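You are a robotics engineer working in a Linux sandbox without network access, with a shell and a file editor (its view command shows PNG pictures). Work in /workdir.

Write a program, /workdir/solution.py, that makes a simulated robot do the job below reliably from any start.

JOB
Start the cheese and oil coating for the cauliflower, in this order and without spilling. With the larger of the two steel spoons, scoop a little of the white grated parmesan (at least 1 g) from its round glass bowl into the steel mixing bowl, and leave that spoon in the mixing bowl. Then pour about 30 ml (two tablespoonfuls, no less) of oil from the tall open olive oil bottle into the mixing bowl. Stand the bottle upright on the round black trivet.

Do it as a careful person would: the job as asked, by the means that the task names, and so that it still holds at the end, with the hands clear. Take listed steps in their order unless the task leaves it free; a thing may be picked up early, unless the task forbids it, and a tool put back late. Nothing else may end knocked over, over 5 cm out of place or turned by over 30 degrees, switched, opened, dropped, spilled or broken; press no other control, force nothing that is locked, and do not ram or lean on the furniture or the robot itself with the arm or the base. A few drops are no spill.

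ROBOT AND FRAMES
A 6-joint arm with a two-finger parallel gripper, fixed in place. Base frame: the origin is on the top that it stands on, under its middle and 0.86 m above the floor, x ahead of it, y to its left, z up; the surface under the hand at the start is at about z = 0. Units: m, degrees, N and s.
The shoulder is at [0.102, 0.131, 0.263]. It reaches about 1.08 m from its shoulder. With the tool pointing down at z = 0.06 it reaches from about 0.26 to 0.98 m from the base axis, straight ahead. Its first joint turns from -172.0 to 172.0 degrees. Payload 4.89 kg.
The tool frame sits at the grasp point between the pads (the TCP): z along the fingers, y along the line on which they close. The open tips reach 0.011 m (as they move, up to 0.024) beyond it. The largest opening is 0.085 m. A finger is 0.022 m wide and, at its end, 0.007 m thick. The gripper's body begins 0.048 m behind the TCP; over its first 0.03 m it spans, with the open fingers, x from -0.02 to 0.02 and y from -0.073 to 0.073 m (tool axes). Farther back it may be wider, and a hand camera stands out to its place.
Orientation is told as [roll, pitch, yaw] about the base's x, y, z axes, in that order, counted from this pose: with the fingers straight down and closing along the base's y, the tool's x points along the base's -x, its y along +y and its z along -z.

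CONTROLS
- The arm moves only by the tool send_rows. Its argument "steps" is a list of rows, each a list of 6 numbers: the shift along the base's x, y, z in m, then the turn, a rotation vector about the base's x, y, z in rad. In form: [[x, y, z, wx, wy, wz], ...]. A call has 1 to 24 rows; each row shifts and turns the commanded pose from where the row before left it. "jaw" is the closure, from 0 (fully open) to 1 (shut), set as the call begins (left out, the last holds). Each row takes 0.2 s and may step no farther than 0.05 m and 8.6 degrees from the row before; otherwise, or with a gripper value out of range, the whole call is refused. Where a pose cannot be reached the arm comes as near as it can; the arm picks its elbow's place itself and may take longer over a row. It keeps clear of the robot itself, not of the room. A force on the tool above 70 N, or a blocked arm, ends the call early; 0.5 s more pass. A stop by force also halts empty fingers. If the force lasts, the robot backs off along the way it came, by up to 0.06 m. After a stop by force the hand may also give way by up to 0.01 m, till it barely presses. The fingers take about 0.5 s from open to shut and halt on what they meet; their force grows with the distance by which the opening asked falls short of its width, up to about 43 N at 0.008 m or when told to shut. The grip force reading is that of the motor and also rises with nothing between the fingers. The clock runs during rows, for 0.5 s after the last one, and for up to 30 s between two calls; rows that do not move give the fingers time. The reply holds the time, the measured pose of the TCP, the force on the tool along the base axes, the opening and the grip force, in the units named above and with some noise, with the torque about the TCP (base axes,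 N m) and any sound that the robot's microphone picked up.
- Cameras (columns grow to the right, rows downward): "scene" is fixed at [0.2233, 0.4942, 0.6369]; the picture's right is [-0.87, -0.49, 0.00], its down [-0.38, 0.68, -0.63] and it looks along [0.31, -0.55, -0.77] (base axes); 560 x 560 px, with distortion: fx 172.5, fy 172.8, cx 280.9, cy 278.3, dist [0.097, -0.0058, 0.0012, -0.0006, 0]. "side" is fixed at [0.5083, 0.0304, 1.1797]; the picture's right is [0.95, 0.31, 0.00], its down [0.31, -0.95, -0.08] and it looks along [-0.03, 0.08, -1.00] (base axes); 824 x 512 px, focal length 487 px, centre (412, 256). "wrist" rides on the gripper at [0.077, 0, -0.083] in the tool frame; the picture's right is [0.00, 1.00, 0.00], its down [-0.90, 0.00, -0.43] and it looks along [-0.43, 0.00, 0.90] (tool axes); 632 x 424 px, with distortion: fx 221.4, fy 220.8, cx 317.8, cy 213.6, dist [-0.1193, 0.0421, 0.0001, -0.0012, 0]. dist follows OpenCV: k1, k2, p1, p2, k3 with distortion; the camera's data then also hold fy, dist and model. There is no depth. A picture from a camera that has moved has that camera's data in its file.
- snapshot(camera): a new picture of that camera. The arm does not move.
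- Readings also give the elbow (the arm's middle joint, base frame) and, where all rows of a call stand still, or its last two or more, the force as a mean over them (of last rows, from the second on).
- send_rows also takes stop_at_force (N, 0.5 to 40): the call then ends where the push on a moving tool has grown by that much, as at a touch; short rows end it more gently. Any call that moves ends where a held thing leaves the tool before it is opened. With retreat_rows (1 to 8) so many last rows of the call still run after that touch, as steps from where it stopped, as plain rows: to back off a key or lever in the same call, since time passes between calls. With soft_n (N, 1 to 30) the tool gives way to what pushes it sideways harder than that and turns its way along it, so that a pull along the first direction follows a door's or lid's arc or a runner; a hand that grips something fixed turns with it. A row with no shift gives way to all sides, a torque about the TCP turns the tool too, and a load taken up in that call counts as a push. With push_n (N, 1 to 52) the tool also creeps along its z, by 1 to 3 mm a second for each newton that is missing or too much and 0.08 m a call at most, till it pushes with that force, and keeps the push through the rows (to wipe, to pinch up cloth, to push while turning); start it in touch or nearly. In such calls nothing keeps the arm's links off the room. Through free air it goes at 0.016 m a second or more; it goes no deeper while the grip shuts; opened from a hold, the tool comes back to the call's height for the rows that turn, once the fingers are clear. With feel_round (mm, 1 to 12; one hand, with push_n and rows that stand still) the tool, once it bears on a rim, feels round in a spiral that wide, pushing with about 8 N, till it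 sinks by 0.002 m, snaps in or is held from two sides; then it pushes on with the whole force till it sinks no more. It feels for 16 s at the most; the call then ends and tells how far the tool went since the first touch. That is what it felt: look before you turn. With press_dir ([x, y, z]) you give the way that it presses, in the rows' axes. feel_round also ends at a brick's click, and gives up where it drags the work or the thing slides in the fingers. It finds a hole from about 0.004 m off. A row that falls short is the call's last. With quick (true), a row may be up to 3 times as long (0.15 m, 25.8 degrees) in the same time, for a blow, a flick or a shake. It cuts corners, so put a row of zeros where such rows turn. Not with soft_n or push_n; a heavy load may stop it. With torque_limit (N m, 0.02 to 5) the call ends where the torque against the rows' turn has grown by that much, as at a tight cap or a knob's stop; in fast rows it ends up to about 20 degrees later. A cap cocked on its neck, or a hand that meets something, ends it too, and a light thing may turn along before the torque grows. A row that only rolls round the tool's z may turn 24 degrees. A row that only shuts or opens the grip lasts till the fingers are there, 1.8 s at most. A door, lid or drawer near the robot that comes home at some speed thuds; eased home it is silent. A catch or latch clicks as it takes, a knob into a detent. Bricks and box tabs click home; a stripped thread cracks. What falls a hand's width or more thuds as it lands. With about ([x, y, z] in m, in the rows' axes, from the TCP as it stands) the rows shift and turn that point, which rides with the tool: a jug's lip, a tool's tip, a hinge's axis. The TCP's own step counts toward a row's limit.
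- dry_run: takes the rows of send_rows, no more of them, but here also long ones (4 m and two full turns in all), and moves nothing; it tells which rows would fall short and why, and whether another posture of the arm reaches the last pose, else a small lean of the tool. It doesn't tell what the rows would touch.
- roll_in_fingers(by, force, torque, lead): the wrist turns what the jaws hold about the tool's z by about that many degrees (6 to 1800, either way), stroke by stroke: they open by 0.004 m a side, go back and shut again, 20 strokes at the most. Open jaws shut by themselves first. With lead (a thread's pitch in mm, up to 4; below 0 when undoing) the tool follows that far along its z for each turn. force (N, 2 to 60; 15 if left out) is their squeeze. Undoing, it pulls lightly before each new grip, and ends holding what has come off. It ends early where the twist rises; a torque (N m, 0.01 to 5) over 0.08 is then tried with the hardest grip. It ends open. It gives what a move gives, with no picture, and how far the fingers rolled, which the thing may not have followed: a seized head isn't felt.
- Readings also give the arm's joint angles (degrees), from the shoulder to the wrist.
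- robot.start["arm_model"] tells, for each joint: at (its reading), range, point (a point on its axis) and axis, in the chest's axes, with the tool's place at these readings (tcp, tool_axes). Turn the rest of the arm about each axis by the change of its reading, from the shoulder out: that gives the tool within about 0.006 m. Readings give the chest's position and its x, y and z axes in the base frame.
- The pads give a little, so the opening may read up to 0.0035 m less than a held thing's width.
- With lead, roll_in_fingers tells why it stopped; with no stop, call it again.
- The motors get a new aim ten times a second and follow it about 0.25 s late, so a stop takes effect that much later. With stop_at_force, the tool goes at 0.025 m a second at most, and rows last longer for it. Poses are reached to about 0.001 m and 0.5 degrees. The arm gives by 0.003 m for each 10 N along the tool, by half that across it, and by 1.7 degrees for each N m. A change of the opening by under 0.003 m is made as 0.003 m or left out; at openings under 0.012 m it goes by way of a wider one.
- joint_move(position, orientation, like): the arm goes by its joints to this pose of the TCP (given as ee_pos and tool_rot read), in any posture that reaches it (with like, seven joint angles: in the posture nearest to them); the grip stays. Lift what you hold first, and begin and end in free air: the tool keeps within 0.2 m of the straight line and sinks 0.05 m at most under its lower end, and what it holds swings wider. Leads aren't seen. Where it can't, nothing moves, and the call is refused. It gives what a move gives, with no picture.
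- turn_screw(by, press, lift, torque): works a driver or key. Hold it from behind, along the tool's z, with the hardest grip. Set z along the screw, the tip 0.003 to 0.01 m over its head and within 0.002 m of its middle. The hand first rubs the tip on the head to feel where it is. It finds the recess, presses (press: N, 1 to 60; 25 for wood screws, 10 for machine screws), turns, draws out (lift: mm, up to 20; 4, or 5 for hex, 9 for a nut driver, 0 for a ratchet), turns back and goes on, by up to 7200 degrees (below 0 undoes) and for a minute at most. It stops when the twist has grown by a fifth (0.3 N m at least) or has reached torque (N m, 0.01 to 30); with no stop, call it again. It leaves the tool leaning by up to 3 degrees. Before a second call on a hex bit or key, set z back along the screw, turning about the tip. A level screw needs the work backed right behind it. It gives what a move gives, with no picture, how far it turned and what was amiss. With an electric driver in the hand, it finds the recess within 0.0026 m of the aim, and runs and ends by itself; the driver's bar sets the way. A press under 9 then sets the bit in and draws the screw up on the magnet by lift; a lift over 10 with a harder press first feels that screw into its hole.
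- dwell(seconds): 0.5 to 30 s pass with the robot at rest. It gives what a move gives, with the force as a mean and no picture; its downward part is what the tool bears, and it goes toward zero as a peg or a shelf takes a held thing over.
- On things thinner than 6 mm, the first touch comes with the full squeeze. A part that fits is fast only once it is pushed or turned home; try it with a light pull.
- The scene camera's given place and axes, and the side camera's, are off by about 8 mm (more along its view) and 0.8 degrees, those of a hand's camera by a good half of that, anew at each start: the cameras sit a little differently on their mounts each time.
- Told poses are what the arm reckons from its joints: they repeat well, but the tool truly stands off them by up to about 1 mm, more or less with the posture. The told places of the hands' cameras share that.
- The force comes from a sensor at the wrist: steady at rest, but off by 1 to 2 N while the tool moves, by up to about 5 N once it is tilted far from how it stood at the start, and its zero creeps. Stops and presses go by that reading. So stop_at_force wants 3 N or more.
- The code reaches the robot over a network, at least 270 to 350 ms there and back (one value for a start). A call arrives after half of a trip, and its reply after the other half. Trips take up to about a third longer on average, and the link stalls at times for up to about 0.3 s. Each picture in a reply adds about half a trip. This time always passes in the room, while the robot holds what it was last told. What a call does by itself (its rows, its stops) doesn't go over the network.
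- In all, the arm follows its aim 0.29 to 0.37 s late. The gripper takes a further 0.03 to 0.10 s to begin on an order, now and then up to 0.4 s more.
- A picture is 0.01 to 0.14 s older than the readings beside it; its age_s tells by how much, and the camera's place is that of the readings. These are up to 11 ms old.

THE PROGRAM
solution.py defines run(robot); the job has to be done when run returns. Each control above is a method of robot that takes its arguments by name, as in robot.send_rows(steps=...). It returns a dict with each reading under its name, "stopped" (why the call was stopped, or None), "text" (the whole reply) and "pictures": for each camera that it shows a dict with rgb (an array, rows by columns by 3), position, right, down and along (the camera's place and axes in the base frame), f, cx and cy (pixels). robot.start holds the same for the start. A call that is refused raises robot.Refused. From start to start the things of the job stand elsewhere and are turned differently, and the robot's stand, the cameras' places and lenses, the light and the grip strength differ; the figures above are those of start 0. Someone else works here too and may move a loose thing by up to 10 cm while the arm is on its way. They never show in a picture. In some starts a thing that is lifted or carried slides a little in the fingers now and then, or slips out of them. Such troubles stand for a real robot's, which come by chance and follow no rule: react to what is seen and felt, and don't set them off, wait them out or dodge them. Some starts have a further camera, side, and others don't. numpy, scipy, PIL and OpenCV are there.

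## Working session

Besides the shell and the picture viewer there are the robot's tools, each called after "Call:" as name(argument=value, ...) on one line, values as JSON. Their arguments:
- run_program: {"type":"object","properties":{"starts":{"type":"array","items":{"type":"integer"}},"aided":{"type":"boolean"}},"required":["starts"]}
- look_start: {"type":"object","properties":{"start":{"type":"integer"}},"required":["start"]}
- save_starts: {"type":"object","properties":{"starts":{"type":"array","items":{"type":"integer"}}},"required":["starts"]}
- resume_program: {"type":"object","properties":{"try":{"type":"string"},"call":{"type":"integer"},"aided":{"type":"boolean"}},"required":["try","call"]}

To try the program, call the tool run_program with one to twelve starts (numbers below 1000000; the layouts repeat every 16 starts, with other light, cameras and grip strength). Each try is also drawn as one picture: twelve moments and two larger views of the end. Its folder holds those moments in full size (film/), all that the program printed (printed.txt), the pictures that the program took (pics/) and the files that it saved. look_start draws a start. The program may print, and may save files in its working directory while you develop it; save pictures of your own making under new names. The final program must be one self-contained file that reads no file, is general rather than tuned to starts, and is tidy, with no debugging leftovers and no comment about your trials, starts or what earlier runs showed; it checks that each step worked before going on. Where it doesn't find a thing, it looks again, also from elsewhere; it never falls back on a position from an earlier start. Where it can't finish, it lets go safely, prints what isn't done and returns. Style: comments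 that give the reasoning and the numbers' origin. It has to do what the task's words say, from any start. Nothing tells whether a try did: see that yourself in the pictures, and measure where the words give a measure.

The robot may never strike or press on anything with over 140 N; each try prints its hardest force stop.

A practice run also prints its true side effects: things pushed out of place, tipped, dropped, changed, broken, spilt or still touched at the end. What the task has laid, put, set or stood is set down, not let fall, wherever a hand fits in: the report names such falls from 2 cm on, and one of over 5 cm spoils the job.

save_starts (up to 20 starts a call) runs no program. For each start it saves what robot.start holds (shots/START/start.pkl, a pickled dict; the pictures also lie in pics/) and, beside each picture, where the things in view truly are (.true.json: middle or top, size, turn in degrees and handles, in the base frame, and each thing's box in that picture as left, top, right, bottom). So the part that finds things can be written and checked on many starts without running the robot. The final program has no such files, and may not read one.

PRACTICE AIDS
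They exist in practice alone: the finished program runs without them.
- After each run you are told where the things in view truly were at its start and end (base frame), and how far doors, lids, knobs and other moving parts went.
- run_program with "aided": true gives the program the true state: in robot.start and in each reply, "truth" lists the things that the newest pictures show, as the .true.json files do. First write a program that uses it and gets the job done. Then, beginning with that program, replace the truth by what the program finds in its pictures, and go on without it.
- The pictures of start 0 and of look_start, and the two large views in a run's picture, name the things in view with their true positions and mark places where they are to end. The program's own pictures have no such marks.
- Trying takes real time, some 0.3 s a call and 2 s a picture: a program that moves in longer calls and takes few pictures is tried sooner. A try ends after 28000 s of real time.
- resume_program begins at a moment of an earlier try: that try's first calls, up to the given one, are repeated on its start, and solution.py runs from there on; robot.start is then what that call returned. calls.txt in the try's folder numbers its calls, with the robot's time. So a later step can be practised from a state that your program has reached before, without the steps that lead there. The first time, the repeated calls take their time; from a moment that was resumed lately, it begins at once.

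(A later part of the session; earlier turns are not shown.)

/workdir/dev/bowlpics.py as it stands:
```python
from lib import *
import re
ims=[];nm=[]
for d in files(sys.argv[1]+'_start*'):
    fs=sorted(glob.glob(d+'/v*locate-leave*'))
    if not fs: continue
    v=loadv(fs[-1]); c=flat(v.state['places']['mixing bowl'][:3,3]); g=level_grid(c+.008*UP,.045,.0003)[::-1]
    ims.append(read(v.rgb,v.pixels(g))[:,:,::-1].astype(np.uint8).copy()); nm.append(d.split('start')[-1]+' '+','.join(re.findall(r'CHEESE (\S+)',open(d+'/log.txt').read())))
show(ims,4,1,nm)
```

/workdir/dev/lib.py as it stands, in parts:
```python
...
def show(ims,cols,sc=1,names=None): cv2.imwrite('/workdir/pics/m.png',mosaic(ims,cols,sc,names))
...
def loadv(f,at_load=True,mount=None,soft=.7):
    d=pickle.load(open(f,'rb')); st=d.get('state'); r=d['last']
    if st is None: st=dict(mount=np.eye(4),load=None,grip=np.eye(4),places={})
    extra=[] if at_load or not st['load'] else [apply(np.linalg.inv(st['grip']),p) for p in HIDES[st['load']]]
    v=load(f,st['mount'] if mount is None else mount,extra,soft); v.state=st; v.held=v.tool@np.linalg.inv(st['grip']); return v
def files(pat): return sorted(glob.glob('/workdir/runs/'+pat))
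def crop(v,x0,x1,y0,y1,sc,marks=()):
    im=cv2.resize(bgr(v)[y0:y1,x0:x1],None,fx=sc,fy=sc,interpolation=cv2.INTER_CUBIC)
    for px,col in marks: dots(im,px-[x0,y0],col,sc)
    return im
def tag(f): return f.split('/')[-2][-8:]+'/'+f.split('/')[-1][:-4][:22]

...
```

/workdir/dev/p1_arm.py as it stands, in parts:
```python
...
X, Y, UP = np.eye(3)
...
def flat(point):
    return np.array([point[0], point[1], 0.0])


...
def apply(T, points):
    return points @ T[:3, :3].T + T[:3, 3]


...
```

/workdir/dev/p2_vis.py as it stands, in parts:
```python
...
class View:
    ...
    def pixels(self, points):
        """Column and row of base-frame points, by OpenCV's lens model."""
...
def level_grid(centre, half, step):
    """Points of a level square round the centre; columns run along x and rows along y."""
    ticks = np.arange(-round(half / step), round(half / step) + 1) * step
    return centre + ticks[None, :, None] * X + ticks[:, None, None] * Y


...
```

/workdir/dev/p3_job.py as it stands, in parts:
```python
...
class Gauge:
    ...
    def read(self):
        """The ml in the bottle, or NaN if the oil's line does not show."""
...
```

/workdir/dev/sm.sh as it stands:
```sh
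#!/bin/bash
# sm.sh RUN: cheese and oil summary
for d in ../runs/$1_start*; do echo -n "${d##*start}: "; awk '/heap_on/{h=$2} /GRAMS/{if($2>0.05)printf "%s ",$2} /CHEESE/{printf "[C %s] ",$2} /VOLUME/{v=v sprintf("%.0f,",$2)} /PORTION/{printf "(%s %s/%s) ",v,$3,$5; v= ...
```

Call:
run_program(starts=[370,371,372,373,374,375,376,377,378,379,380,381], aided=false)

```text
start 370: the program ran to its end; ended at 344 s after 180 calls; force stops 0; side effects: none; picture: runs/030_start370/film.png
truly, at the start (base frame, m): spoon middle [0.544, -0.626, 0.009], turned -9.0 degrees; parmesan bowl middle [0.624, -0.003, 0.022], turned -45.0 degrees; small mixing bowl middle [0.457, -0.372, 0.039], turned 106.0 degrees; olive oil bottle middle [0.781, -0.69, 0.144], turned 121.0 degrees; trivet middle [0.779, -0.429, 0.009], turned 46.0 degrees; pepper dish middle [0.591, -0.255, 0.012], turned -45.0 degrees; seasoning dish middle [0.672, -0.344, 0.012], turned -46.0 degrees; salt dish middle [0.517, -0.177, 0.012], turned -46.0 degrees
truly, at the end (base frame, m): spoon middle [0.486, -0.34, 0.058], turned -127.0 degrees; parmesan bowl middle [0.624, -0.003, 0.022], turned -45.0 degrees; small mixing bowl middle [0.457, -0.372, 0.039], turned 106.0 degrees; olive oil bottle middle [0.78, -0.43, 0.162], turned 170.0 degrees; trivet middle [0.779, -0.429, 0.009], turned 46.0 degrees; seasoning dish middle [0.672, -0.344, 0.012], turned -46.0 degrees; pepper dish middle [0.591, -0.255, 0.012], turned -45.0 degrees; garlic dish middle [0.893, -0.29, 0.012], turned -47.0 degrees; glass oil cup middle [0.799, -0.192, 0.022], turned -45.0 degrees; salt dish middle [0.517, -0.177, 0.012], turned -46.0 degrees; butter pat middle [0.72, -0.108, 0.016];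 teaspoon middle [0.923, -0.604, 0.007], turned -41.0 degrees; butter bowl middle [0.706, -0.098, 0.021], turned -45.0 degrees; butter pat middle [0.69, -0.097, 0.011]; lid middle [0.821, -0.749, 0.01], turned -45.0 degrees; butter pat middle [0.718, -0.075, 0.022]
truly, parts that move: dial turns from 0 (shut) to 355 (open) degrees: 0 at the start, 0 to 0 on the way, 0 at the end
Trying again: the fingers shut to 0 mm, which is not the spoon

start 371: the program ran to its end; ended at 833 s after 454 calls; force stops 0; side effects: none; picture: runs/030_start371/film.png
truly, at the start (base frame, m): spoon middle [0.908, -0.067, 0.009], turned -124.0 degrees; parmesan bowl middle [0.493, 0.39, 0.022], turned 0.0 degrees; small mixing bowl middle [0.658, -0.027, 0.039], turned -74.0 degrees; olive oil bottle middle [1.06, 0.032, 0.144], turned 116.0 degrees; trivet middle [0.916, 0.211, 0.009], turned -99.0 degrees; cauliflower middle [0.345, 0.376, 0.052], turned 0.0 degrees; steel pot middle [-0.035, 0.335, 0.139], turned 0.0 degrees
truly, at the end (base frame, m): spoon middle [0.68, 0.02, 0.061], turned -106.0 degrees; parmesan bowl middle [0.493, 0.39, 0.022], turned 0.0 degrees; small mixing bowl middle [0.658, -0.027, 0.039], turned -74.0 degrees; olive oil bottle middle [0.913, 0.21, 0.162], turned 104.0 degrees; trivet middle [0.916, 0.211, 0.009], turned -99.0 degrees; seasoning dish middle [0.768, 0.182, 0.012], turned -1.0 degrees; pepper dish middle [0.648, 0.188, 0.012], turned 0.0 degrees; glass oil cup middle [0.751, 0.378, 0.022], turned 0.0 degrees; garlic dish middle [0.887, 0.376, 0.012], turned -3.0 degrees; salt dish middle [0.54, 0.19, 0.012], turned -1.0 degrees; butter pat middle [0.635, 0.382, 0.016]; butter bowl middle [0.619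, 0.38, 0.021], turned 0.0 degrees; butter pat middle [0.607, 0.369, 0.011]; butter pat middle [0.611, 0.404, 0.022]; teaspoon middle [1.13, 0.175, 0.007], turned 4.0 degrees; lid middle [1.16, 0.0, 0.01], turned 0.0 degrees
truly, parts that move: dial turns from 0 (shut) to 355 (open) degrees: 0 at the start, 0 to 0 on the way, 0 at the end
Trying again: the spoon is not seen in the fingers
Trying again: the spoon sits badly in the fingers
Trying again: the bottle has slid in the fingers
Trying again: the bottle has slid in the fingers
Trying again: the bottle has slid in the fingers

start 372: the program ran to its end; ended at 368 s after 208 calls; force stops 0; side effects: none; picture: runs/030_start372/film.png
truly, at the start (base frame, m): spoon middle [0.585, -0.069, 0.009], turned 131.0 degrees; parmesan bowl middle [0.193, 0.34, 0.022], turned 0.0 degrees; small mixing bowl middle [0.368, -0.121, 0.039], turned 151.0 degrees; olive oil bottle middle [0.847, 0.051, 0.144], turned -124.0 degrees; trivet middle [0.66, 0.19, 0.009], turned 0.0 degrees; seasoning dish middle [0.468, 0.132, 0.012], turned -1.0 degrees; pepper dish middle [0.348, 0.138, 0.012], turned 0.0 degrees; glass oil cup middle [0.451, 0.328, 0.022], turned 0.0 degrees; butter pat middle [0.335, 0.332, 0.016]; butter bowl middle [0.319, 0.33, 0.021], turned 0.0 degrees; garlic dish middle [0.587, 0.326, 0.012], turned -3.0 degrees; butter pat middle [0.307, 0.319, 0.011]; butter pat middle [0.311, 0.354, 0.022]; salt dish middle [0.24, 0.14, 0.012], turned -1.0 degrees
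truly, at the end (base frame, m): spoon middle [0.348, -0.159, 0.058], turned 69.0 degrees; parmesan bowl middle [0.193, 0.34, 0.022], turned 0.0 degrees; small mixing bowl middle [0.368, -0.121, 0.039], turned 150.0 degrees; olive oil bottle middle [0.659, 0.192, 0.162], turned -73.0 degrees; trivet middle [0.66, 0.19, 0.009], turned 0.0 degrees; seasoning dish middle [0.468, 0.132, 0.012], turned -1.0 degrees; garlic dish middle [0.587, 0.326, 0.012], turned -3.0 degrees; pepper dish middle [0.348, 0.138, 0.012], turned 0.0 degrees; glass oil cup middle [0.451, 0.328, 0.022], turned 0.0 degrees; butter pat middle [0.335, 0.332, 0.016]; butter bowl middle [0.319, 0.33, 0.021], turned 0.0 degrees; teaspoon middle [0.83, 0.125, 0.007], turned 4.0 degrees; butter pat middle [0.307, 0.319, 0.011]; salt dish middle [0.24, 0.14, 0.012], turned -1.0 degrees; butter pat middle [0.311, 0.354, 0.022]; lid middle [0.86, -0.05, 0.01], turned 0.0 degrees
Trying again: the fingers shut to 0 mm, which is not the spoon
Trying again: the spoon sits badly in the fingers

start 373: the program ran to its end; ended at 333 s after 170 calls; force stops 0; side effects: none; picture: runs/030_start373/film.png
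truly, at the start (base frame, m): spoon middle [0.684, -0.072, 0.009], turned -80.0 degrees; parmesan bowl middle [0.193, 0.34, 0.022], turned 0.0 degrees; small mixing bowl middle [0.384, -0.039, 0.039], turned 8.0 degrees; olive oil bottle middle [0.853, 0.034, 0.144], turned 14.0 degrees; trivet middle [0.66, 0.19, 0.009], turned 0.0 degrees; seasoning dish middle [0.468, 0.132, 0.012], turned -1.0 degrees; lid middle [0.86, -0.05, 0.01], turned 0.0 degrees; pepper dish middle [0.348, 0.138, 0.012], turned 0.0 degrees
truly, at the end (base frame, m): spoon middle [0.398, -0.081, 0.058], turned 116.0 degrees; parmesan bowl middle [0.193, 0.34, 0.022], turned 0.0 degrees; small mixing bowl middle [0.384, -0.039, 0.039], turned 8.0 degrees; olive oil bottle middle [0.657, 0.194, 0.162], turned 17.0 degrees; trivet middle [0.66, 0.19, 0.009], turned 0.0 degrees; seasoning dish middle [0.468, 0.132, 0.012], turned -1.0 degrees; garlic dish middle [0.587, 0.326, 0.012], turned -3.0 degrees; glass oil cup middle [0.451, 0.328, 0.022], turned 0.0 degrees; pepper dish middle [0.348, 0.138, 0.012], turned 0.0 degrees; butter pat middle [0.335, 0.332, 0.016]; butter bowl middle [0.319, 0.33, 0.021], turned 0.0 degrees; butter pat middle [0.307, 0.319, 0.011]; butter pat middle [0.311, 0.354, 0.022]; teaspoon middle [0.83, 0.125, 0.007], turned 4.0 degrees; salt dish middle [0.24, 0.14, 0.012], turned -1.0 degrees; lid middle [0.86, -0.05, 0.01], turned 0.0 degrees
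truly, parts that move: dial turns from 0 (shut) to 355 (open) degrees: 0 at the start, 0 to 0 on the way, 0 at the end

start 374: the program ran to its end; ended at 304 s after 166 calls; force stops 0; side effects: none; picture: runs/030_start374/film.png
truly, at the start (base frame, m): spoon middle [0.597, -0.006, 0.009], turned -119.0 degrees; parmesan bowl middle [0.193, 0.34, 0.022], turned 0.0 degrees; small mixing bowl middle [0.383, -0.104, 0.039], turned -71.0 degrees; olive oil bottle middle [0.845, 0.032, 0.144], turned -105.0 degrees; trivet middle [0.66, 0.19, 0.009], turned 0.0 degrees; seasoning dish middle [0.468, 0.132, 0.012], turned -1.0 degrees; pepper dish middle [0.348, 0.138, 0.012], turned 0.0 degrees; glass oil cup middle [0.451, 0.328, 0.022], turned 0.0 degrees; salt dish middle [0.24, 0.14, 0.012], turned -1.0 degrees; butter pat middle [0.335, 0.332, 0.016]; butter bowl middle [0.319, 0.33, 0.021], turned 0.0 degrees; butter pat middle [0.307, 0.319, 0.011]; butter pat middle [0.311, 0.354, 0.022]; garlic dish middle [0.587, 0.326, 0.012], turned -3.0 degrees
truly, at the end (base frame, m): spoon middle [0.353, -0.136, 0.058], turned 43.0 degrees; parmesan bowl middle [0.193, 0.34, 0.022], turned 0.0 degrees; small mixing bowl middle [0.383, -0.104, 0.039], turned -71.0 degrees; olive oil bottle middle [0.659, 0.19, 0.162], turned -73.0 degrees; trivet middle [0.66, 0.19, 0.009], turned 0.0 degrees; seasoning dish middle [0.468, 0.132, 0.012], turned -1.0 degrees; garlic dish middle [0.587, 0.326, 0.012], turned -3.0 degrees; glass oil cup middle [0.451, 0.328, 0.022], turned 0.0 degrees; pepper dish middle [0.348, 0.138, 0.012], turned 0.0 degrees; butter pat middle [0.335, 0.332, 0.016]; butter bowl middle [0.319, 0.33, 0.021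], turned 0.0 degrees; butter pat middle [0.307, 0.319, 0.011]; butter pat middle [0.311, 0.354, 0.022]; teaspoon middle [0.83, 0.125, 0.007], turned 4.0 degrees; salt dish middle [0.24, 0.14, 0.012], turned -1.0 degrees; lid middle [0.86, -0.05, 0.01], turned 0.0 degrees

start 375: the program ran to its end; ended at 434 s after 222 calls; force stops 0; side effects: none; picture: runs/030_start375/film.png
truly, at the start (base frame, m): spoon middle [0.7, -0.605, 0.009], turned -97.0 degrees; parmesan bowl middle [0.66, -0.038, 0.022], turned -45.0 degrees; small mixing bowl middle [0.448, -0.487, 0.039], turned 83.0 degrees; olive oil bottle middle [0.79, -0.723, 0.144], turned 108.0 degrees; trivet middle [0.884, -0.473, 0.009], turned -45.0 degrees
truly, at the end (base frame, m): spoon middle [0.433, -0.527, 0.057], turned 68.0 degrees; parmesan bowl middle [0.66, -0.038, 0.022], turned -45.0 degrees; small mixing bowl middle [0.448, -0.487, 0.039], turned 83.0 degrees; olive oil bottle middle [0.887, -0.472, 0.162], turned 130.0 degrees; trivet middle [0.884, -0.473, 0.009], turned -45.0 degrees; garlic dish middle [0.928, -0.325, 0.012], turned -47.0 degrees; glass oil cup middle [0.834, -0.228, 0.022], turned -45.0 degrees; seasoning dish middle [0.707, -0.379, 0.012], turned -46.0 degrees; pepper dish middle [0.627, -0.29, 0.012], turned -45.0 degrees; butter pat middle [0.755, -0.143, 0.016]; butter bowl middle [0.742, -0.133, 0.021], turned -45.0 degrees; butter pat middle [0.725, -0.133, 0.011]; butter pat middle [0.753, -0.11, 0.022]; salt dish middle [0.552, -0.212, 0.012], turned -46.0 degrees; teaspoon middle [0.958, -0.64, 0.007], turned -41.0 degrees; potted succulent middle [1.212, -0.224, 0.071], turned -45.0 degrees
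truly, parts that move: dial turns from 0 (shut) to 355 (open) degrees: 0 at the start, 0 to 0 on the way, 0 at the end

start 376: the program ran to its end; ended at 399 s after 220 calls; force stops 0; side effects: none; picture: runs/030_start376/film.png
truly, at the start (base frame, m): spoon middle [0.885, -0.063, 0.009], turned 45.0 degrees; parmesan bowl middle [0.495, 0.321, 0.022], turned 180.0 degrees; small mixing bowl middle [0.664, -0.049, 0.039], turned 127.0 degrees; olive oil bottle middle [1.035, -0.063, 0.144], turned -114.0 degrees; trivet middle [0.948, 0.185, 0.009], turned -179.0 degrees; salt dish middle [0.54, 0.19, 0.012], turned -1.0 degrees
truly, at the end (base frame, m): spoon middle [0.706, -0.058, 0.058], turned 160.0 degrees; parmesan bowl middle [0.495, 0.321, 0.022], turned 180.0 degrees; small mixing bowl middle [0.664, -0.049, 0.039], turned 127.0 degrees; olive oil bottle middle [0.949, 0.188, 0.162], turned -81.0 degrees; trivet middle [0.948, 0.185, 0.009], turned -179.0 degrees; seasoning dish middle [0.768, 0.182, 0.012], turned -1.0 degrees; pepper dish middle [0.648, 0.188, 0.012], turned 0.0 degrees; garlic dish middle [0.887, 0.376, 0.012], turned -3.0 degrees; glass oil cup middle [0.751, 0.378, 0.022], turned 0.0 degrees; salt dish middle [0.54, 0.19, 0.012], turned -1.0 degrees; teaspoon middle [1.13, 0.175, 0.007], turned 4.0 degrees; butter pat middle [0.635, 0.382, 0.016]; butter bowl middle [0.619, 0.38, 0.021], turned 0.0 degrees; butter pat middle [0.607, 0.369, 0.011]; lid middle [1.16, 0.0, 0.01], turned 0.0 degrees; butter pat middle [0.611, 0.404, 0.022]
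truly, parts that move: dial turns from 0 (shut) to 355 (open) degrees: 0 at the start, 0 to 0 on the way, 0 at the end

start 377: the program ran to its end; ended at 286 s after 153 calls; force stops 0; side effects: none; picture: runs/030_start377/film.png
truly, at the start (base frame, m): spoon middle [0.649, -0.491, 0.009], turned -65.0 degrees; parmesan bowl middle [0.624, -0.003, 0.022], turned -45.0 degrees; small mixing bowl middle [0.468, -0.37, 0.039], turned 25.0 degrees; olive oil bottle middle [0.729, -0.734, 0.144], turned -122.0 degrees; trivet middle [0.849, -0.438, 0.009], turned -45.0 degrees; salt dish middle [0.517, -0.177, 0.012], turned -46.0 degrees; pepper dish middle [0.591, -0.255, 0.012], turned -45.0 degrees; butter bowl middle [0.706, -0.098, 0.021], turned -45.0 degrees; butter pat middle [0.69, -0.097, 0.011]; butter pat middle [0.718, -0.075, 0.022]; butter pat middle [0.72, -0.108, 0.016]; cauliflower middle [0.51, 0.092, 0.052], turned -45.0 degrees
truly, at the end (base frame, m): spoon middle [0.5, -0.342, 0.057], turned -140.0 degrees; parmesan bowl middle [0.624, -0.003, 0.022], turned -45.0 degrees; small mixing bowl middle [0.468, -0.37, 0.039], turned 25.0 degrees; olive oil bottle middle [0.85, -0.44, 0.162], turned -110.0 degrees; trivet middle [0.849, -0.438, 0.009], turned -45.0 degrees; seasoning dish middle [0.672, -0.344, 0.012], turned -46.0 degrees; garlic dish middle [0.893, -0.29, 0.012], turned -47.0 degrees; pepper dish middle [0.591, -0.255, 0.012], turned -45.0 degrees; glass oil cup middle [0.799, -0.192, 0.022], turned -45.0 degrees; teaspoon middle [0.923, -0.604, 0.007], turned -41.0 degrees; lid middle [0.821, -0.749, 0.01], turned -45.0 degrees; butter pat middle [0.72, -0.108, 0.016]; butter bowl middle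 [0.706, -0.098, 0.021], turned -45.0 degrees; butter pat middle [0.69, -0.097, 0.011]; salt dish middle [0.517, -0.177, 0.012], turned -46.0 degrees; butter pat middle [0.718, -0.075, 0.022]
truly, parts that move: dial turns from 0 (shut) to 355 (open) degrees: 0 at the start, 0 to 0 on the way, 0 at the end

start 378: the program ran to its end; ended at 384 s after 220 calls; force stops 0; side effects: none; picture: runs/030_start378/film.png
truly, at the start (base frame, m): spoon middle [0.451, -0.52, 0.009], turned 20.0 degrees; parmesan bowl middle [0.377, 0.103, 0.022], turned -45.0 degrees; small mixing bowl middle [0.216, -0.286, 0.039], turned 167.0 degrees; olive oil bottle middle [0.636, -0.677, 0.144], turned 61.0 degrees; trivet middle [0.601, -0.332, 0.009], turned -45.0 degrees; seasoning dish middle [0.424, -0.238, 0.012], turned -46.0 degrees; pepper dish middle [0.344, -0.149, 0.012], turned -45.0 degrees; glass oil cup middle [0.551, -0.087, 0.022], turned -45.0 degrees; garlic dish middle [0.645, -0.184, 0.012], turned -48.0 degrees; butter pat middle [0.472, -0.002, 0.016]; butter bowl middle [0.459, 0.008, 0.021], turned -45.0 degrees; salt dish middle [0.269, -0.071, 0.012], turned -46.0 degrees; butter pat middle [0.442, 0.008, 0.011]; butter pat middle [0.47, 0.031, 0.022]
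truly, at the end (base frame, m): spoon middle [0.164, -0.304, 0.062], turned 18.0 degrees; parmesan bowl middle [0.377, 0.103, 0.022], turned -45.0 degrees; small mixing bowl middle [0.216, -0.286, 0.039], turned 167.0 degrees; olive oil bottle middle [0.6, -0.333, 0.162], turned 57.0 degrees; trivet middle [0.601, -0.332, 0.009], turned -45.0 degrees; seasoning dish middle [0.424, -0.238, 0.012], turned -46.0 degrees; garlic dish middle [0.645, -0.184, 0.012], turned -48.0 degrees; glass oil cup middle [0.551, -0.087, 0.022], turned -45.0 degrees; pepper dish middle [0.344, -0.149, 0.012], turned -45.0 degrees; butter bowl middle [0.459, 0.008, 0.021], turned -45.0 degrees; salt dish middle [0.269, -0.071, 0.012], turned -46.0 degrees; teaspoon middle [0.675, -0.499, 0.007], turned -41.0 degrees; lid middle [0.573, -0.643, 0.01], turned -45.0 degrees
truly, parts that move: dial turns from 0 (shut) to 355 (open) degrees: 0 at the start, 0 to 0 on the way, 0 at the end
Trying again: the held thing has slipped
Trying again: the fingers shut to 0 mm, which is not the spoon
Trying again: the held thing has slipped

start 379: the program ran to its end; ended at 486 s after 254 calls; force stops 0; side effects: none; picture: runs/030_start379/film.png
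truly, at the start (base frame, m): spoon middle [0.639, -0.529, 0.009], turned -123.0 degrees; parmesan bowl middle [0.66, -0.038, 0.022], turned -45.0 degrees; small mixing bowl middle [0.51, -0.398, 0.039], turned 73.0 degrees; olive oil bottle middle [0.727, -0.789, 0.144], turned -28.0 degrees; trivet middle [0.884, -0.473, 0.009], turned -45.0 degrees
truly, at the end (base frame, m): spoon middle [0.468, -0.385, 0.058], turned -17.0 degrees; parmesan bowl middle [0.66, -0.038, 0.022], turned -45.0 degrees; small mixing bowl middle [0.51, -0.398, 0.039], turned 73.0 degrees; olive oil bottle middle [0.884, -0.473, 0.162], turned -30.0 degrees; trivet middle [0.884, -0.473, 0.009], turned -45.0 degrees; seasoning dish middle [0.707, -0.379, 0.012], turned -46.0 degrees; garlic dish middle [0.928, -0.325, 0.012], turned -47.0 degrees; glass oil cup middle [0.834, -0.228, 0.022], turned -45.0 degrees; pepper dish middle [0.627, -0.29, 0.012], turned -45.0 degrees; butter pat middle [0.755, -0.143, 0.016]; butter bowl middle [0.742, -0.133, 0.021], turned -45.0 degrees; butter pat middle [0.725, -0.133, 0.011]; butter pat middle [0.753, -0.11, 0.022]; salt dish middle [0.552, -0.212, 0.012], turned -46.0 degrees; teaspoon middle [0.958, -0.64, 0.007], turned -41.0 degrees; lid middle [0.856, -0.785, 0.01], turned -45.0 degrees
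truly, parts that move: dial turns from 0 (shut) to 355 (open) degrees: 0 at the start, 0 to 0 on the way, 0 at the end
Trying again: the spoon sits badly in the fingers
Trying again: the spoon sits badly in the fingers

start 380: the program ran to its end; ended at 605 s after 376 calls; force stops 0; side effects: none; picture: runs/030_start380/film.png
truly, at the start (base frame, m): spoon middle [0.68, 0.001, 0.009], turned -23.0 degrees; parmesan bowl middle [0.188, 0.353, 0.022], turned 1.0 degrees; small mixing bowl middle [0.391, -0.103, 0.039], turned 122.0 degrees; olive oil bottle middle [0.852, 0.194, 0.144], turned -104.0 degrees; trivet middle [0.66, 0.19, 0.009], turned 0.0 degrees; seasoning dish middle [0.468, 0.132, 0.012], turned -1.0 degrees; lid middle [0.86, -0.05, 0.01], turned 0.0 degrees
truly, at the end (base frame, m): spoon middle [0.405, -0.144, 0.058], turned 119.0 degrees; parmesan bowl middle [0.188, 0.353, 0.022], turned 1.0 degrees; small mixing bowl middle [0.391, -0.103, 0.039], turned 122.0 degrees; olive oil bottle middle [0.659, 0.192, 0.162], turned -73.0 degrees; trivet middle [0.66, 0.19, 0.009], turned 0.0 degrees; seasoning dish middle [0.468, 0.132, 0.012], turned -1.0 degrees; garlic dish middle [0.587, 0.326, 0.012], turned -3.0 degrees; glass oil cup middle [0.451, 0.328, 0.022], turned 0.0 degrees; pepper dish middle [0.348, 0.138, 0.012], turned 0.0 degrees; butter pat middle [0.335, 0.332, 0.016]; butter bowl middle [0.319, 0.33, 0.021], turned 0.0 degrees; butter pat middle [0.307, 0.319, 0.011]; butter pat middle [0.311, 0.354, 0.022]; teaspoon middle [0.83, 0.125, 0.007], turned 4.0 degrees; salt dish middle [0.24, 0.14, 0.012], turned -1.0 degrees; lid middle [0.86, -0.05, 0.01], turned 0.0 degrees
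truly, parts that move: dial turns from 0 (shut) to 355 (open) degrees: 0 at the start, 0 to 0 on the way, 0 at the end
Trying again: the fingers shut to 0 mm, which is not the spoon
Trying again: the held thing has slipped
Trying again: the held thing has slipped
Trying again: the held thing has slipped
Trying again: the held thing has slipped

start 381: the program ran to its end; ended at 319 s after 183 calls; force stops 0; side effects: none; picture: runs/030_start381/film.png
truly, at the start (base frame, m): spoon middle [0.357, -0.52, 0.009], turned -136.0 degrees; parmesan bowl middle [0.386, 0.109, 0.022], turned -42.0 degrees; small mixing bowl middle [0.208, -0.311, 0.039], turned 166.0 degrees; olive oil bottle middle [0.751, -0.423, 0.144], turned -43.0 degrees; trivet middle [0.521, -0.364, 0.009], turned 49.0 degrees; seasoning dish middle [0.424, -0.238, 0.012], turned -46.0 degrees; pepper dish middle [0.344, -0.149, 0.012], turned -45.0 degrees
truly, at the end (base frame, m): spoon middle [0.16, -0.317, 0.059], turned -5.0 degrees; parmesan bowl middle [0.386, 0.109, 0.022], turned -42.0 degrees; small mixing bowl middle [0.208, -0.311, 0.039], turned 166.0 degrees; olive oil bottle middle [0.525, -0.36, 0.162], turned -70.0 degrees; trivet middle [0.521, -0.364, 0.009], turned 49.0 degrees; seasoning dish middle [0.424, -0.238, 0.012], turned -46.0 degrees; pepper dish middle [0.344, -0.149, 0.012], turned -45.0 degrees; glass oil cup middle [0.551, -0.086, 0.022], turned -45.0 degrees; garlic dish middle [0.645, -0.184, 0.012], turned -47.0 degrees; butter pat middle [0.472, -0.002, 0.016]; butter bowl middle [0.459, 0.008, 0.021], turned -45.0 degrees; butter pat middle [0.442, 0.008, 0.011]; salt dish middle [0.269, -0.071, 0.012], turned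 -46.0 degrees; butter pat middle [0.47, 0.031, 0.022]; teaspoon middle [0.675, -0.498, 0.007], turned -41.0 degrees; lid middle [0.573, -0.643, 0.01], turned -45.0 degrees
truly, parts that move: dial turns from 0 (shut) to 355 (open) degrees: 0 at the start, 0 to 0 on the way, 0 at the end
```

```bash
cd /workdir/dev; ./sm.sh 030; python3 bowlpics.py 030; cat lg.sh
```

```text
370: ! 4.47 4.89 4.64 [C 4.47] (452,453,452,433,435,434, 18.6/20.0) (421,423,422, 11.7/13.8) (418,420,418, 3.4/5.1) (415,416,415, 3.3/4.0) => 36.9
371: 1.03 ! 2.62 3.28 2.41 2.39 2.94 2.71 1.19 1.30 [C 1.08] ! 0.20 0.10 0.12 1.12 1.31 1.27 0.26 0.26 [C 1.95] (438,435,437,426,422,422, 13.4/20.0) ! ! ! (429,429,429,430,430,430,416,416,416, 14.1/17.7) (410,410,410, 6.2/7.1) (407,406,407, 3.5/4.0) => 37.2
372: ! ! 2.94 3.09 3.25 [C 2.94] (400,403,401,402,402,400,389,389,388, 12.5/20.0) (374,374,373, 14.7/18.4) (366,366,365, 8.5/7.3) => 35.7
373: 2.76 2.11 2.38 [C 2.11] (410,412,410,410,413,412,393,396,395, 16.7/20.0) (378,379,380, 15.4/15.2) (374,377,377, 3.4/4.0) => 35.5
374: 3.08 3.20 2.92 [C 2.92] (432,434,434,432,433,433,416,416,418, 15.3/20.0) (401,402,406, 15.0/16.3) (396,398,399, 4.7/5.0) => 35.0
375: 1.17 2.05 2.06 [C 1.17] 0.48 0.63 0.55 0.39 0.43 [C 1.22] 0.38 0.30 0.38 0.45 0.48 1.28 1.67 1.36 [C 2.51] (438,442,442,427,431,430, 11.6/20.0) (411,416,415, 15.4/19.1) (403,409,407, 7.7/7.5) => 34.7
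376: 1.61 2.01 2.05 0.72 0.91 [C 0.70] 0.92 1.14 1.53 1.42 1.25 0.42 0.42 [C 1.53] 0.49 0.56 0.41 1.12 1.03 0.06 [C 1.95] (446,446,447,430,428,430, 17.1/20.0) (417,416,418, 12.5/14.9) (413,410,414, 3.8/5.5) (410,409,411, 2.9/4.0) => 36.3
377: 4.07 3.57 4.20 [C 3.57] (352,350,354,353,355,356,335,335,337, 19.3/20.0) (319,319,322, 15.0/13.3) => 34.3
378: ! ! ! 2.52 2.46 2.56 [C 2.46] (430,433,433,434,430,430,412,408,408, 22.6/20.0) (404,399,399, 9.0/10.8) (400,395,396, 3.3/4.0) => 34.9
379: ! 0.94 1.59 1.75 [C 0.94] ! 1.04 1.08 1.09 [C 1.98] (333,331,330,336,334,336,316,315,317, 18.6/20.0) (304,301,303, 14.2/13.8) (299,297,301, 3.7/4.0) => 36.6
380: ! ! ! ! ! 1.13 1.02 1.05 1.72 3.10 2.99 0.11 [C 1.72] 0.57 0.64 1.16 1.16 1.05 [C 2.77] (339,340,342,342,342,341,324,324,325, 17.6/20.0) (310,309,310, 14.0/14.5) (307,305,306, 4.1/4.0) => 35.7
381: 2.67 2.67 2.87 [C 2.67] (361,360,360,361,362,361,344,346,343, 17.5/20.0) (334,335,333, 9.8/14.6) (327,328,326, 6.5/7.2) (324,324,323, 3.6/4.0) => 37.5
#!/bin/bash
# lg.sh RUNDIR [from] [to]: compact log
sed -n "${2:-1},${3:-9999}p" $1/log.txt | sed -E 's/ q=\[[^]]*\]//; s/ real=[0-9]+//; s/ cpu [0-9.]+//; s/send_//; s/pitch,roll/pr/; s/  +/ /g' | grep -vE "^#[0-9]+ (travel|survey) .*gap=[0-9.]+ *$|snap \['survey" | cut -c1-${4:-150}
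```

View /workdir/pics/m.png

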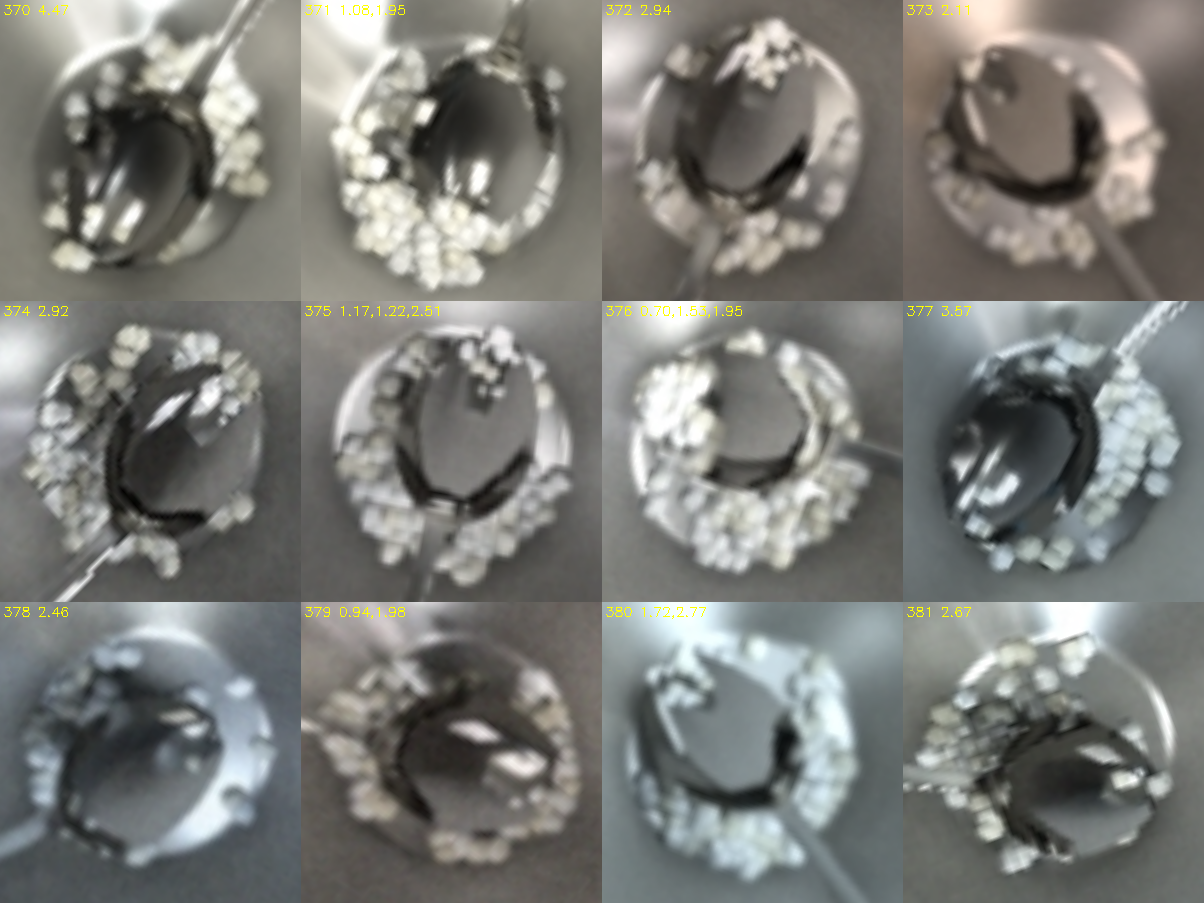

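```bash
cd /workdir/dev; cat t101.py; cat lib.py | head -60; ls ../runs/030_start373 | head -60
```

```text
from lib import *
ims=[];nm=[]
for s in ('360','364','367'):
    fs=[f for f in files('029_start%s/v*pkl'%s) if re.search('scoop-spoon|bring_over-tip|tip_out-tip',f)] if 0 else [f for f in files('029_start%s/v*pkl'%s) if any(k in f for k in ('_scoop-','bring_over-tip','tip_out-'))]
    for f in fs:
        v=loadv(f); p=v.pixels(apply(v.held,np.array([.065,0,.014]))).astype(int)
        ims.append(crop(v,p[0]-75,p[0]+75,max(p[1]-90,0),max(p[1]-90,0)+150,2)); nm.append(tag(f)[5:20])
show(ims,5,1,nm)
import pickle,glob,sys,time,warnings,os
warnings.filterwarnings('ignore')
exec(open('/workdir/dev/p1_arm.py').read()+open('/workdir/dev/p2_vis.py').read())
np.set_printoptions(precision=4, suppress=True, linewidth=200)
sys.path.insert(0,'/workdir/dev'); from mos import mosaic
def tool_of(r): return pose(r['ee_pos'],Rotation.from_euler('xyz', r['tool_rot'], degrees=True).as_matrix() @ TOOL_AT_ZERO)
def load(f,mount,extra=(),soft=.7):
    d=pickle.load(open(f,'rb')); r=d['last']
    v=View(d['pictures']['wrist'],mount,tool_of(r),hand_parts(r['finger_gap'])+list(extra),soft); v.truth={t['name']:t for t in d.get('truth',[])}; v.file=f; v.last=r
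    return v
def views(d,tag,mount): return [load(f,mount) for f in sorted(glob.glob(d+'/v*_'+tag+'.pkl'))]
def truth(vs):
    t={}
    for v in vs: t.update(v.truth)
    return t
DIRS=sorted(glob.glob('/workdir/runs/01[23]_start*'))
def mount_of(d):
    f=d+'/mount.npy'
    if not os.path.exists(f):
        m=np.eye(4); calibrate(views(d,'survey',m),m); np.save(f,m)
    return np.load(f)
def bgr(v): return v.rgb[:,:,::-1].astype(np.uint8).copy()
def show(ims,cols,sc=1,names=None): cv2.imwrite('/workdir/pics/m.png',mosaic(ims,cols,sc,names))
def dots(im,px,col=(0,0,255),sc=1):
    for p in px.reshape(-1,2): cv2.circle(im,(int((p[0]+.5)*sc*16-8),int((p[1]+.5)*sc*16-8)),12,col,-1,cv2.LINE_AA,4)
    return im
def loadv(f,at_load=True,mount=None,soft=.7):
    d=pickle.load(open(f,'rb')); st=d.get('state'); r=d['last']
    if st is None: st=dict(mount=np.eye(4),load=None,grip=np.eye(4),places={})
    extra=[] if at_load or not st['load'] else [apply(np.linalg.inv(st['grip']),p) for p in HIDES[st['load']]]
    v=load(f,st['mount'] if mount is None else mount,extra,soft); v.state=st; v.held=v.tool@np.linalg.inv(st['grip']); return v
def files(pat): return sorted(glob.glob('/workdir/runs/'+pat))
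def crop(v,x0,x1,y0,y1,sc,marks=()):
    im=cv2.resize(bgr(v)[y0:y1,x0:x1],None,fx=sc,fy=sc,interpolation=cv2.INTER_CUBIC)
    for px,col in marks: dots(im,px-[x0,y0],col,sc)
    return im
def tag(f): return f.split('/')[-2][-8:]+'/'+f.split('/')[-1][:-4][:22]

def serr(T,v,name='spoon'):
    t=v.truth.get(name)
    if not t: return '-'
    e=Rotation.from_matrix(T[:3,:3]).as_euler('ZYX',degrees=True)
    return 'err%s ypr %.0f,%.0f,%.0f/%s,%s'%(np.round(1e3*(apply(T,np.array([0,0,t['size'][2]/2 if name!='spoon' else .009]))-t['centre'])).astype(int),*e,t.get('yaw'),t.get('tilt'))
calls.txt
film
film.png
log.txt
pics
printed.txt
solution.py
v000_start.pkl
v001___init__-_init2.pkl
v003_survey-_run_module_as_main.pkl
v006_survey-_run_module_as_main.pkl
v009_survey-_run_module_as_main.pkl
v012_survey-_run_module_as_main.pkl
v015_survey-_run_module_as_main.pkl
v018_survey-_run_module_as_main.pkl
v021_survey-_run_module_as_main.pkl
v025_search_spoon-add_cheese.pkl
v028_search_spoon-add_cheese.pkl
v031_search_spoon-add_cheese.pkl
v034_search_spoon-add_cheese.pkl
v037_search_spoon-add_cheese.pkl
v041_grasp_spoon-<genexpr>.pkl
v045_pick_spoon-add_cheese.pkl
v053_locate-bring_over.pkl
v057_bring_over-scoop.pkl
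v061_scoop-spoon_over.pkl
v065_locate-bring_over.pkl
v069_bring_over-tip_out.pkl
v072_tip_out-tip_out.pkl
v078_locate-leave_in_bowl.pkl
v086_search_bottle-add_oil.pkl
v090_search_bottle-add_oil.pkl
v094_search_bottle-add_oil.pkl
v098_take_bottle-add_oil.pkl
v101_take_bottle-add_oil.pkl
v105_check_bottle-take_bottle.pkl
v107_check_bottle-take_bottle.pkl
v112_locate-come_to_pour.pkl
v117_check_bottle-first_readings.pkl
v119_read-_gread2.pkl
v121_read-_gread2.pkl
v123_read-_gread2.pkl
v125_read-_gread2.pkl
v127_read-_gread2.pkl
v129_read-_gread2.pkl
v133_read-_gread2.pkl
v135_read-_gread2.pkl
v137_read-_gread2.pkl
v141_read-_gread2.pkl
v143_read-_gread2.pkl
v145_read-_gread2.pkl
v149_read-_gread2.pkl
v151_read-_gread2.pkl
v153_read-_gread2.pkl
v158_locate-set_on_trivet.pkl
v159_check_bottle-set_on_trivet.pkl
v167_set_on_trivet-add_oil.pkl
v170_locate-set_on_trivet.pkl
```

```bash
cd /workdir/dev; cat > t102.py <<'EOF'
from lib import *
ims=[];nm=[]
for s in sys.argv[2:]:
    fs=[f for f in files('%s_start%s/v*pkl'%(sys.argv[1],s)) if any(k in f for k in ('_scoop-','bring_over-tip','tip_out-'))][-3:]
    for f in fs:
        v=loadv(f); p=v.pixels(apply(v.held,np.array([.065,0,.014]))).astype(int)
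        y=max(p[1]-70,0)
        ims.append(crop(v,p[0]-60,p[0]+60,y,y+120,3)); nm.append(tag(f)[5:20])
    f=files('%s_start%s/v*locate-leave*'%(sys.argv[1],s))[-1]
    v=loadv(f); c=flat(v.state['places']['mixing bowl'][:3,3]); g=level_grid(c+.008*UP,.045,.00025)[::-1][:360,:360]
    ims.append(read(v.rgb,v.pixels(g))[:,:,::-1].astype(np.uint8).copy()); nm.append('end')
show(ims,4,1,nm)
EOF
python3 t102.py 030 372 373 378
```

```text
(no output)
```

View /workdir/pics/m.png

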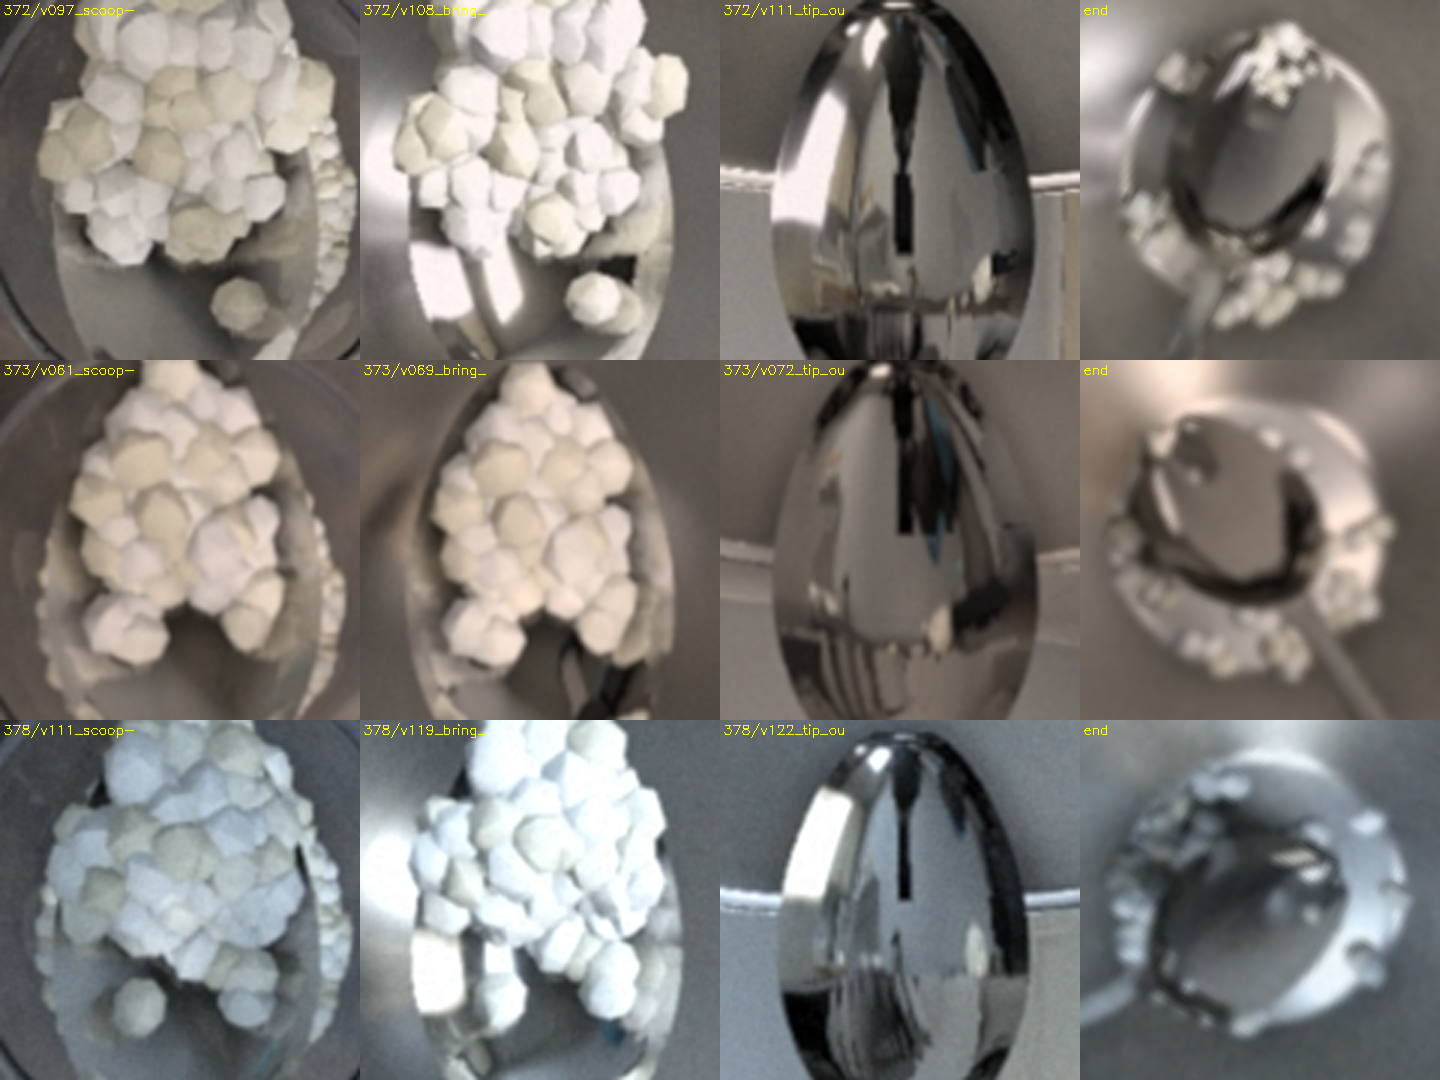

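```bash
cd /workdir/dev; grep -c "shut to 0" ../runs/02[679]_start*/printed.txt | grep -v ":0"; for s in 370 372; do echo == $s; n=$(grep -n "shut to 0" ../runs/030_start$s/log.txt | head -1 | cut -d: -f1); ./lg.sh ../runs/030_start$s $((n-12)) $((n+22)) 130 | grep -v "snap\|choose"; done
```

```text
../runs/026_start324/printed.txt:1
../runs/026_start327/printed.txt:1
../runs/027_start337/printed.txt:1
../runs/027_start339/printed.txt:1
../runs/027_start346/printed.txt:1
../runs/029_start361/printed.txt:1
== 370
 lying_spoons 0.48 [ 0.6403 -0.6965 0. ]
 spoon_in_space 0.36 [ 0.545 -0.6271 0. ]
 fit_spoon 0.46 [ 0.544 -0.6263 0. ]
#37 grasp_spoon 20 t=74.9 p=[0.531, -0.6248, 0.0268] F=[-0.5, -0.8, 3.4] gap=0.0248 
#38 grip 2 t=76.4 p=[0.5307, -0.6243, 0.0273] F=[-0.22, -1.07, 3.54] gap=0.0 
PRINT Trying again: the fingers shut to 0 mm, which is not the spoon
#39 still_holds 5 t=78.5 p=[0.5307, -0.6243, 0.0273] F=[-0.35, -0.94, 3.71] gap=0.0 
#40 grip 2 t=80.0 p=[0.5308, -0.6243, 0.0257] F=[-0.16, -0.33, 1.85] gap=0.024 
#41 add_cheese 11 t=83.2 p=[0.5302, -0.6242, 0.1591] F=[-0.2, -0.8, -0.2] gap=0.024 
 lying_spoons 1.04 [ 0.6247 -0.658 0. ]
 lying_spoons 0.38 [ 0.8023 -0.6569 0. ]
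 spoon_in_space 0.37 [ 0.6235 -0.6582 0. ]
 fit_spoon 0.47 [ 0.6239 -0.657 0. ]
#55 grasp_spoon 20 t=106.8 p=[0.6116, -0.6516, 0.0259] F=[-0.8, -0.2, 1.3] gap=0.024 
#56 grip 2 t=108.4 p=[0.6115, -0.6519, 0.0262] F=[-1.02, -0.77, 1.2] gap=0.0089 
#57 pick_spoon 8 t=111.1 p=[0.6111, -0.6516, 0.1133] F=[0.3, -0.4, -1.4] gap=0.0089 
 held_spoon 0.50 [ 0.6242 -0.6575 0.0874]
 heap_on 0.0
== 372
 lying_spoons 0.58 [0.951 0.143 0. ]
 spoon_in_space 0.32 [ 0.5861 -0.0667 0. ]
 fit_spoon 0.35 [ 0.5865 -0.0658 0. ]
#37 grasp_spoon 20 t=71.3 p=[0.5963, -0.0755, 0.0257] F=[0.5, 0.0, -0.1] gap=0.0235 
#38 grip 2 t=72.8 p=[0.5963, -0.0755, 0.0252] F=[0.15, 0.28, 1.05] gap=0.0 
PRINT Trying again: the fingers shut to 0 mm, which is not the spoon
#39 still_holds 5 t=74.7 p=[0.5963, -0.0755, 0.0252] F=[0.24, 0.15, 1.47] gap=0.0 
#40 grip 2 t=76.3 p=[0.5963, -0.0755, 0.0253] F=[-0.27, 0.29, 0.69] gap=0.0241 
#41 add_cheese 11 t=79.4 p=[0.5954, -0.0752, 0.1593] F=[-0.5, 0.3, -0.4] gap=0.0241 
 lying_spoons 0.80 [ 0.5102 -0.0179 0. ]
 lying_spoons 0.53 [ 0.8071 -0.0843 0. ]
 spoon_in_space 0.33 [ 0.5101 -0.0196 0. ]
 fit_spoon 0.36 [ 0.5089 -0.0185 0. ]
#55 grasp_spoon 20 t=102.1 p=[0.5183, -0.0282, 0.0257] F=[-0.3, 0.3, 0.3] gap=0.0241 
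#56 grip 2 t=103.6 p=[0.5183, -0.0282, 0.0258] F=[-0.19, 0.12, 0.27] gap=0.0088 
#57 pick_spoon 8 t=106.1 p=[0.518, -0.0278, 0.1135] F=[-0.3, 0.2, -1.3] gap=0.0088 
 held_spoon 0.32 [ 0.5094 -0.0175 0.0835]
 heap_on 0.0
```

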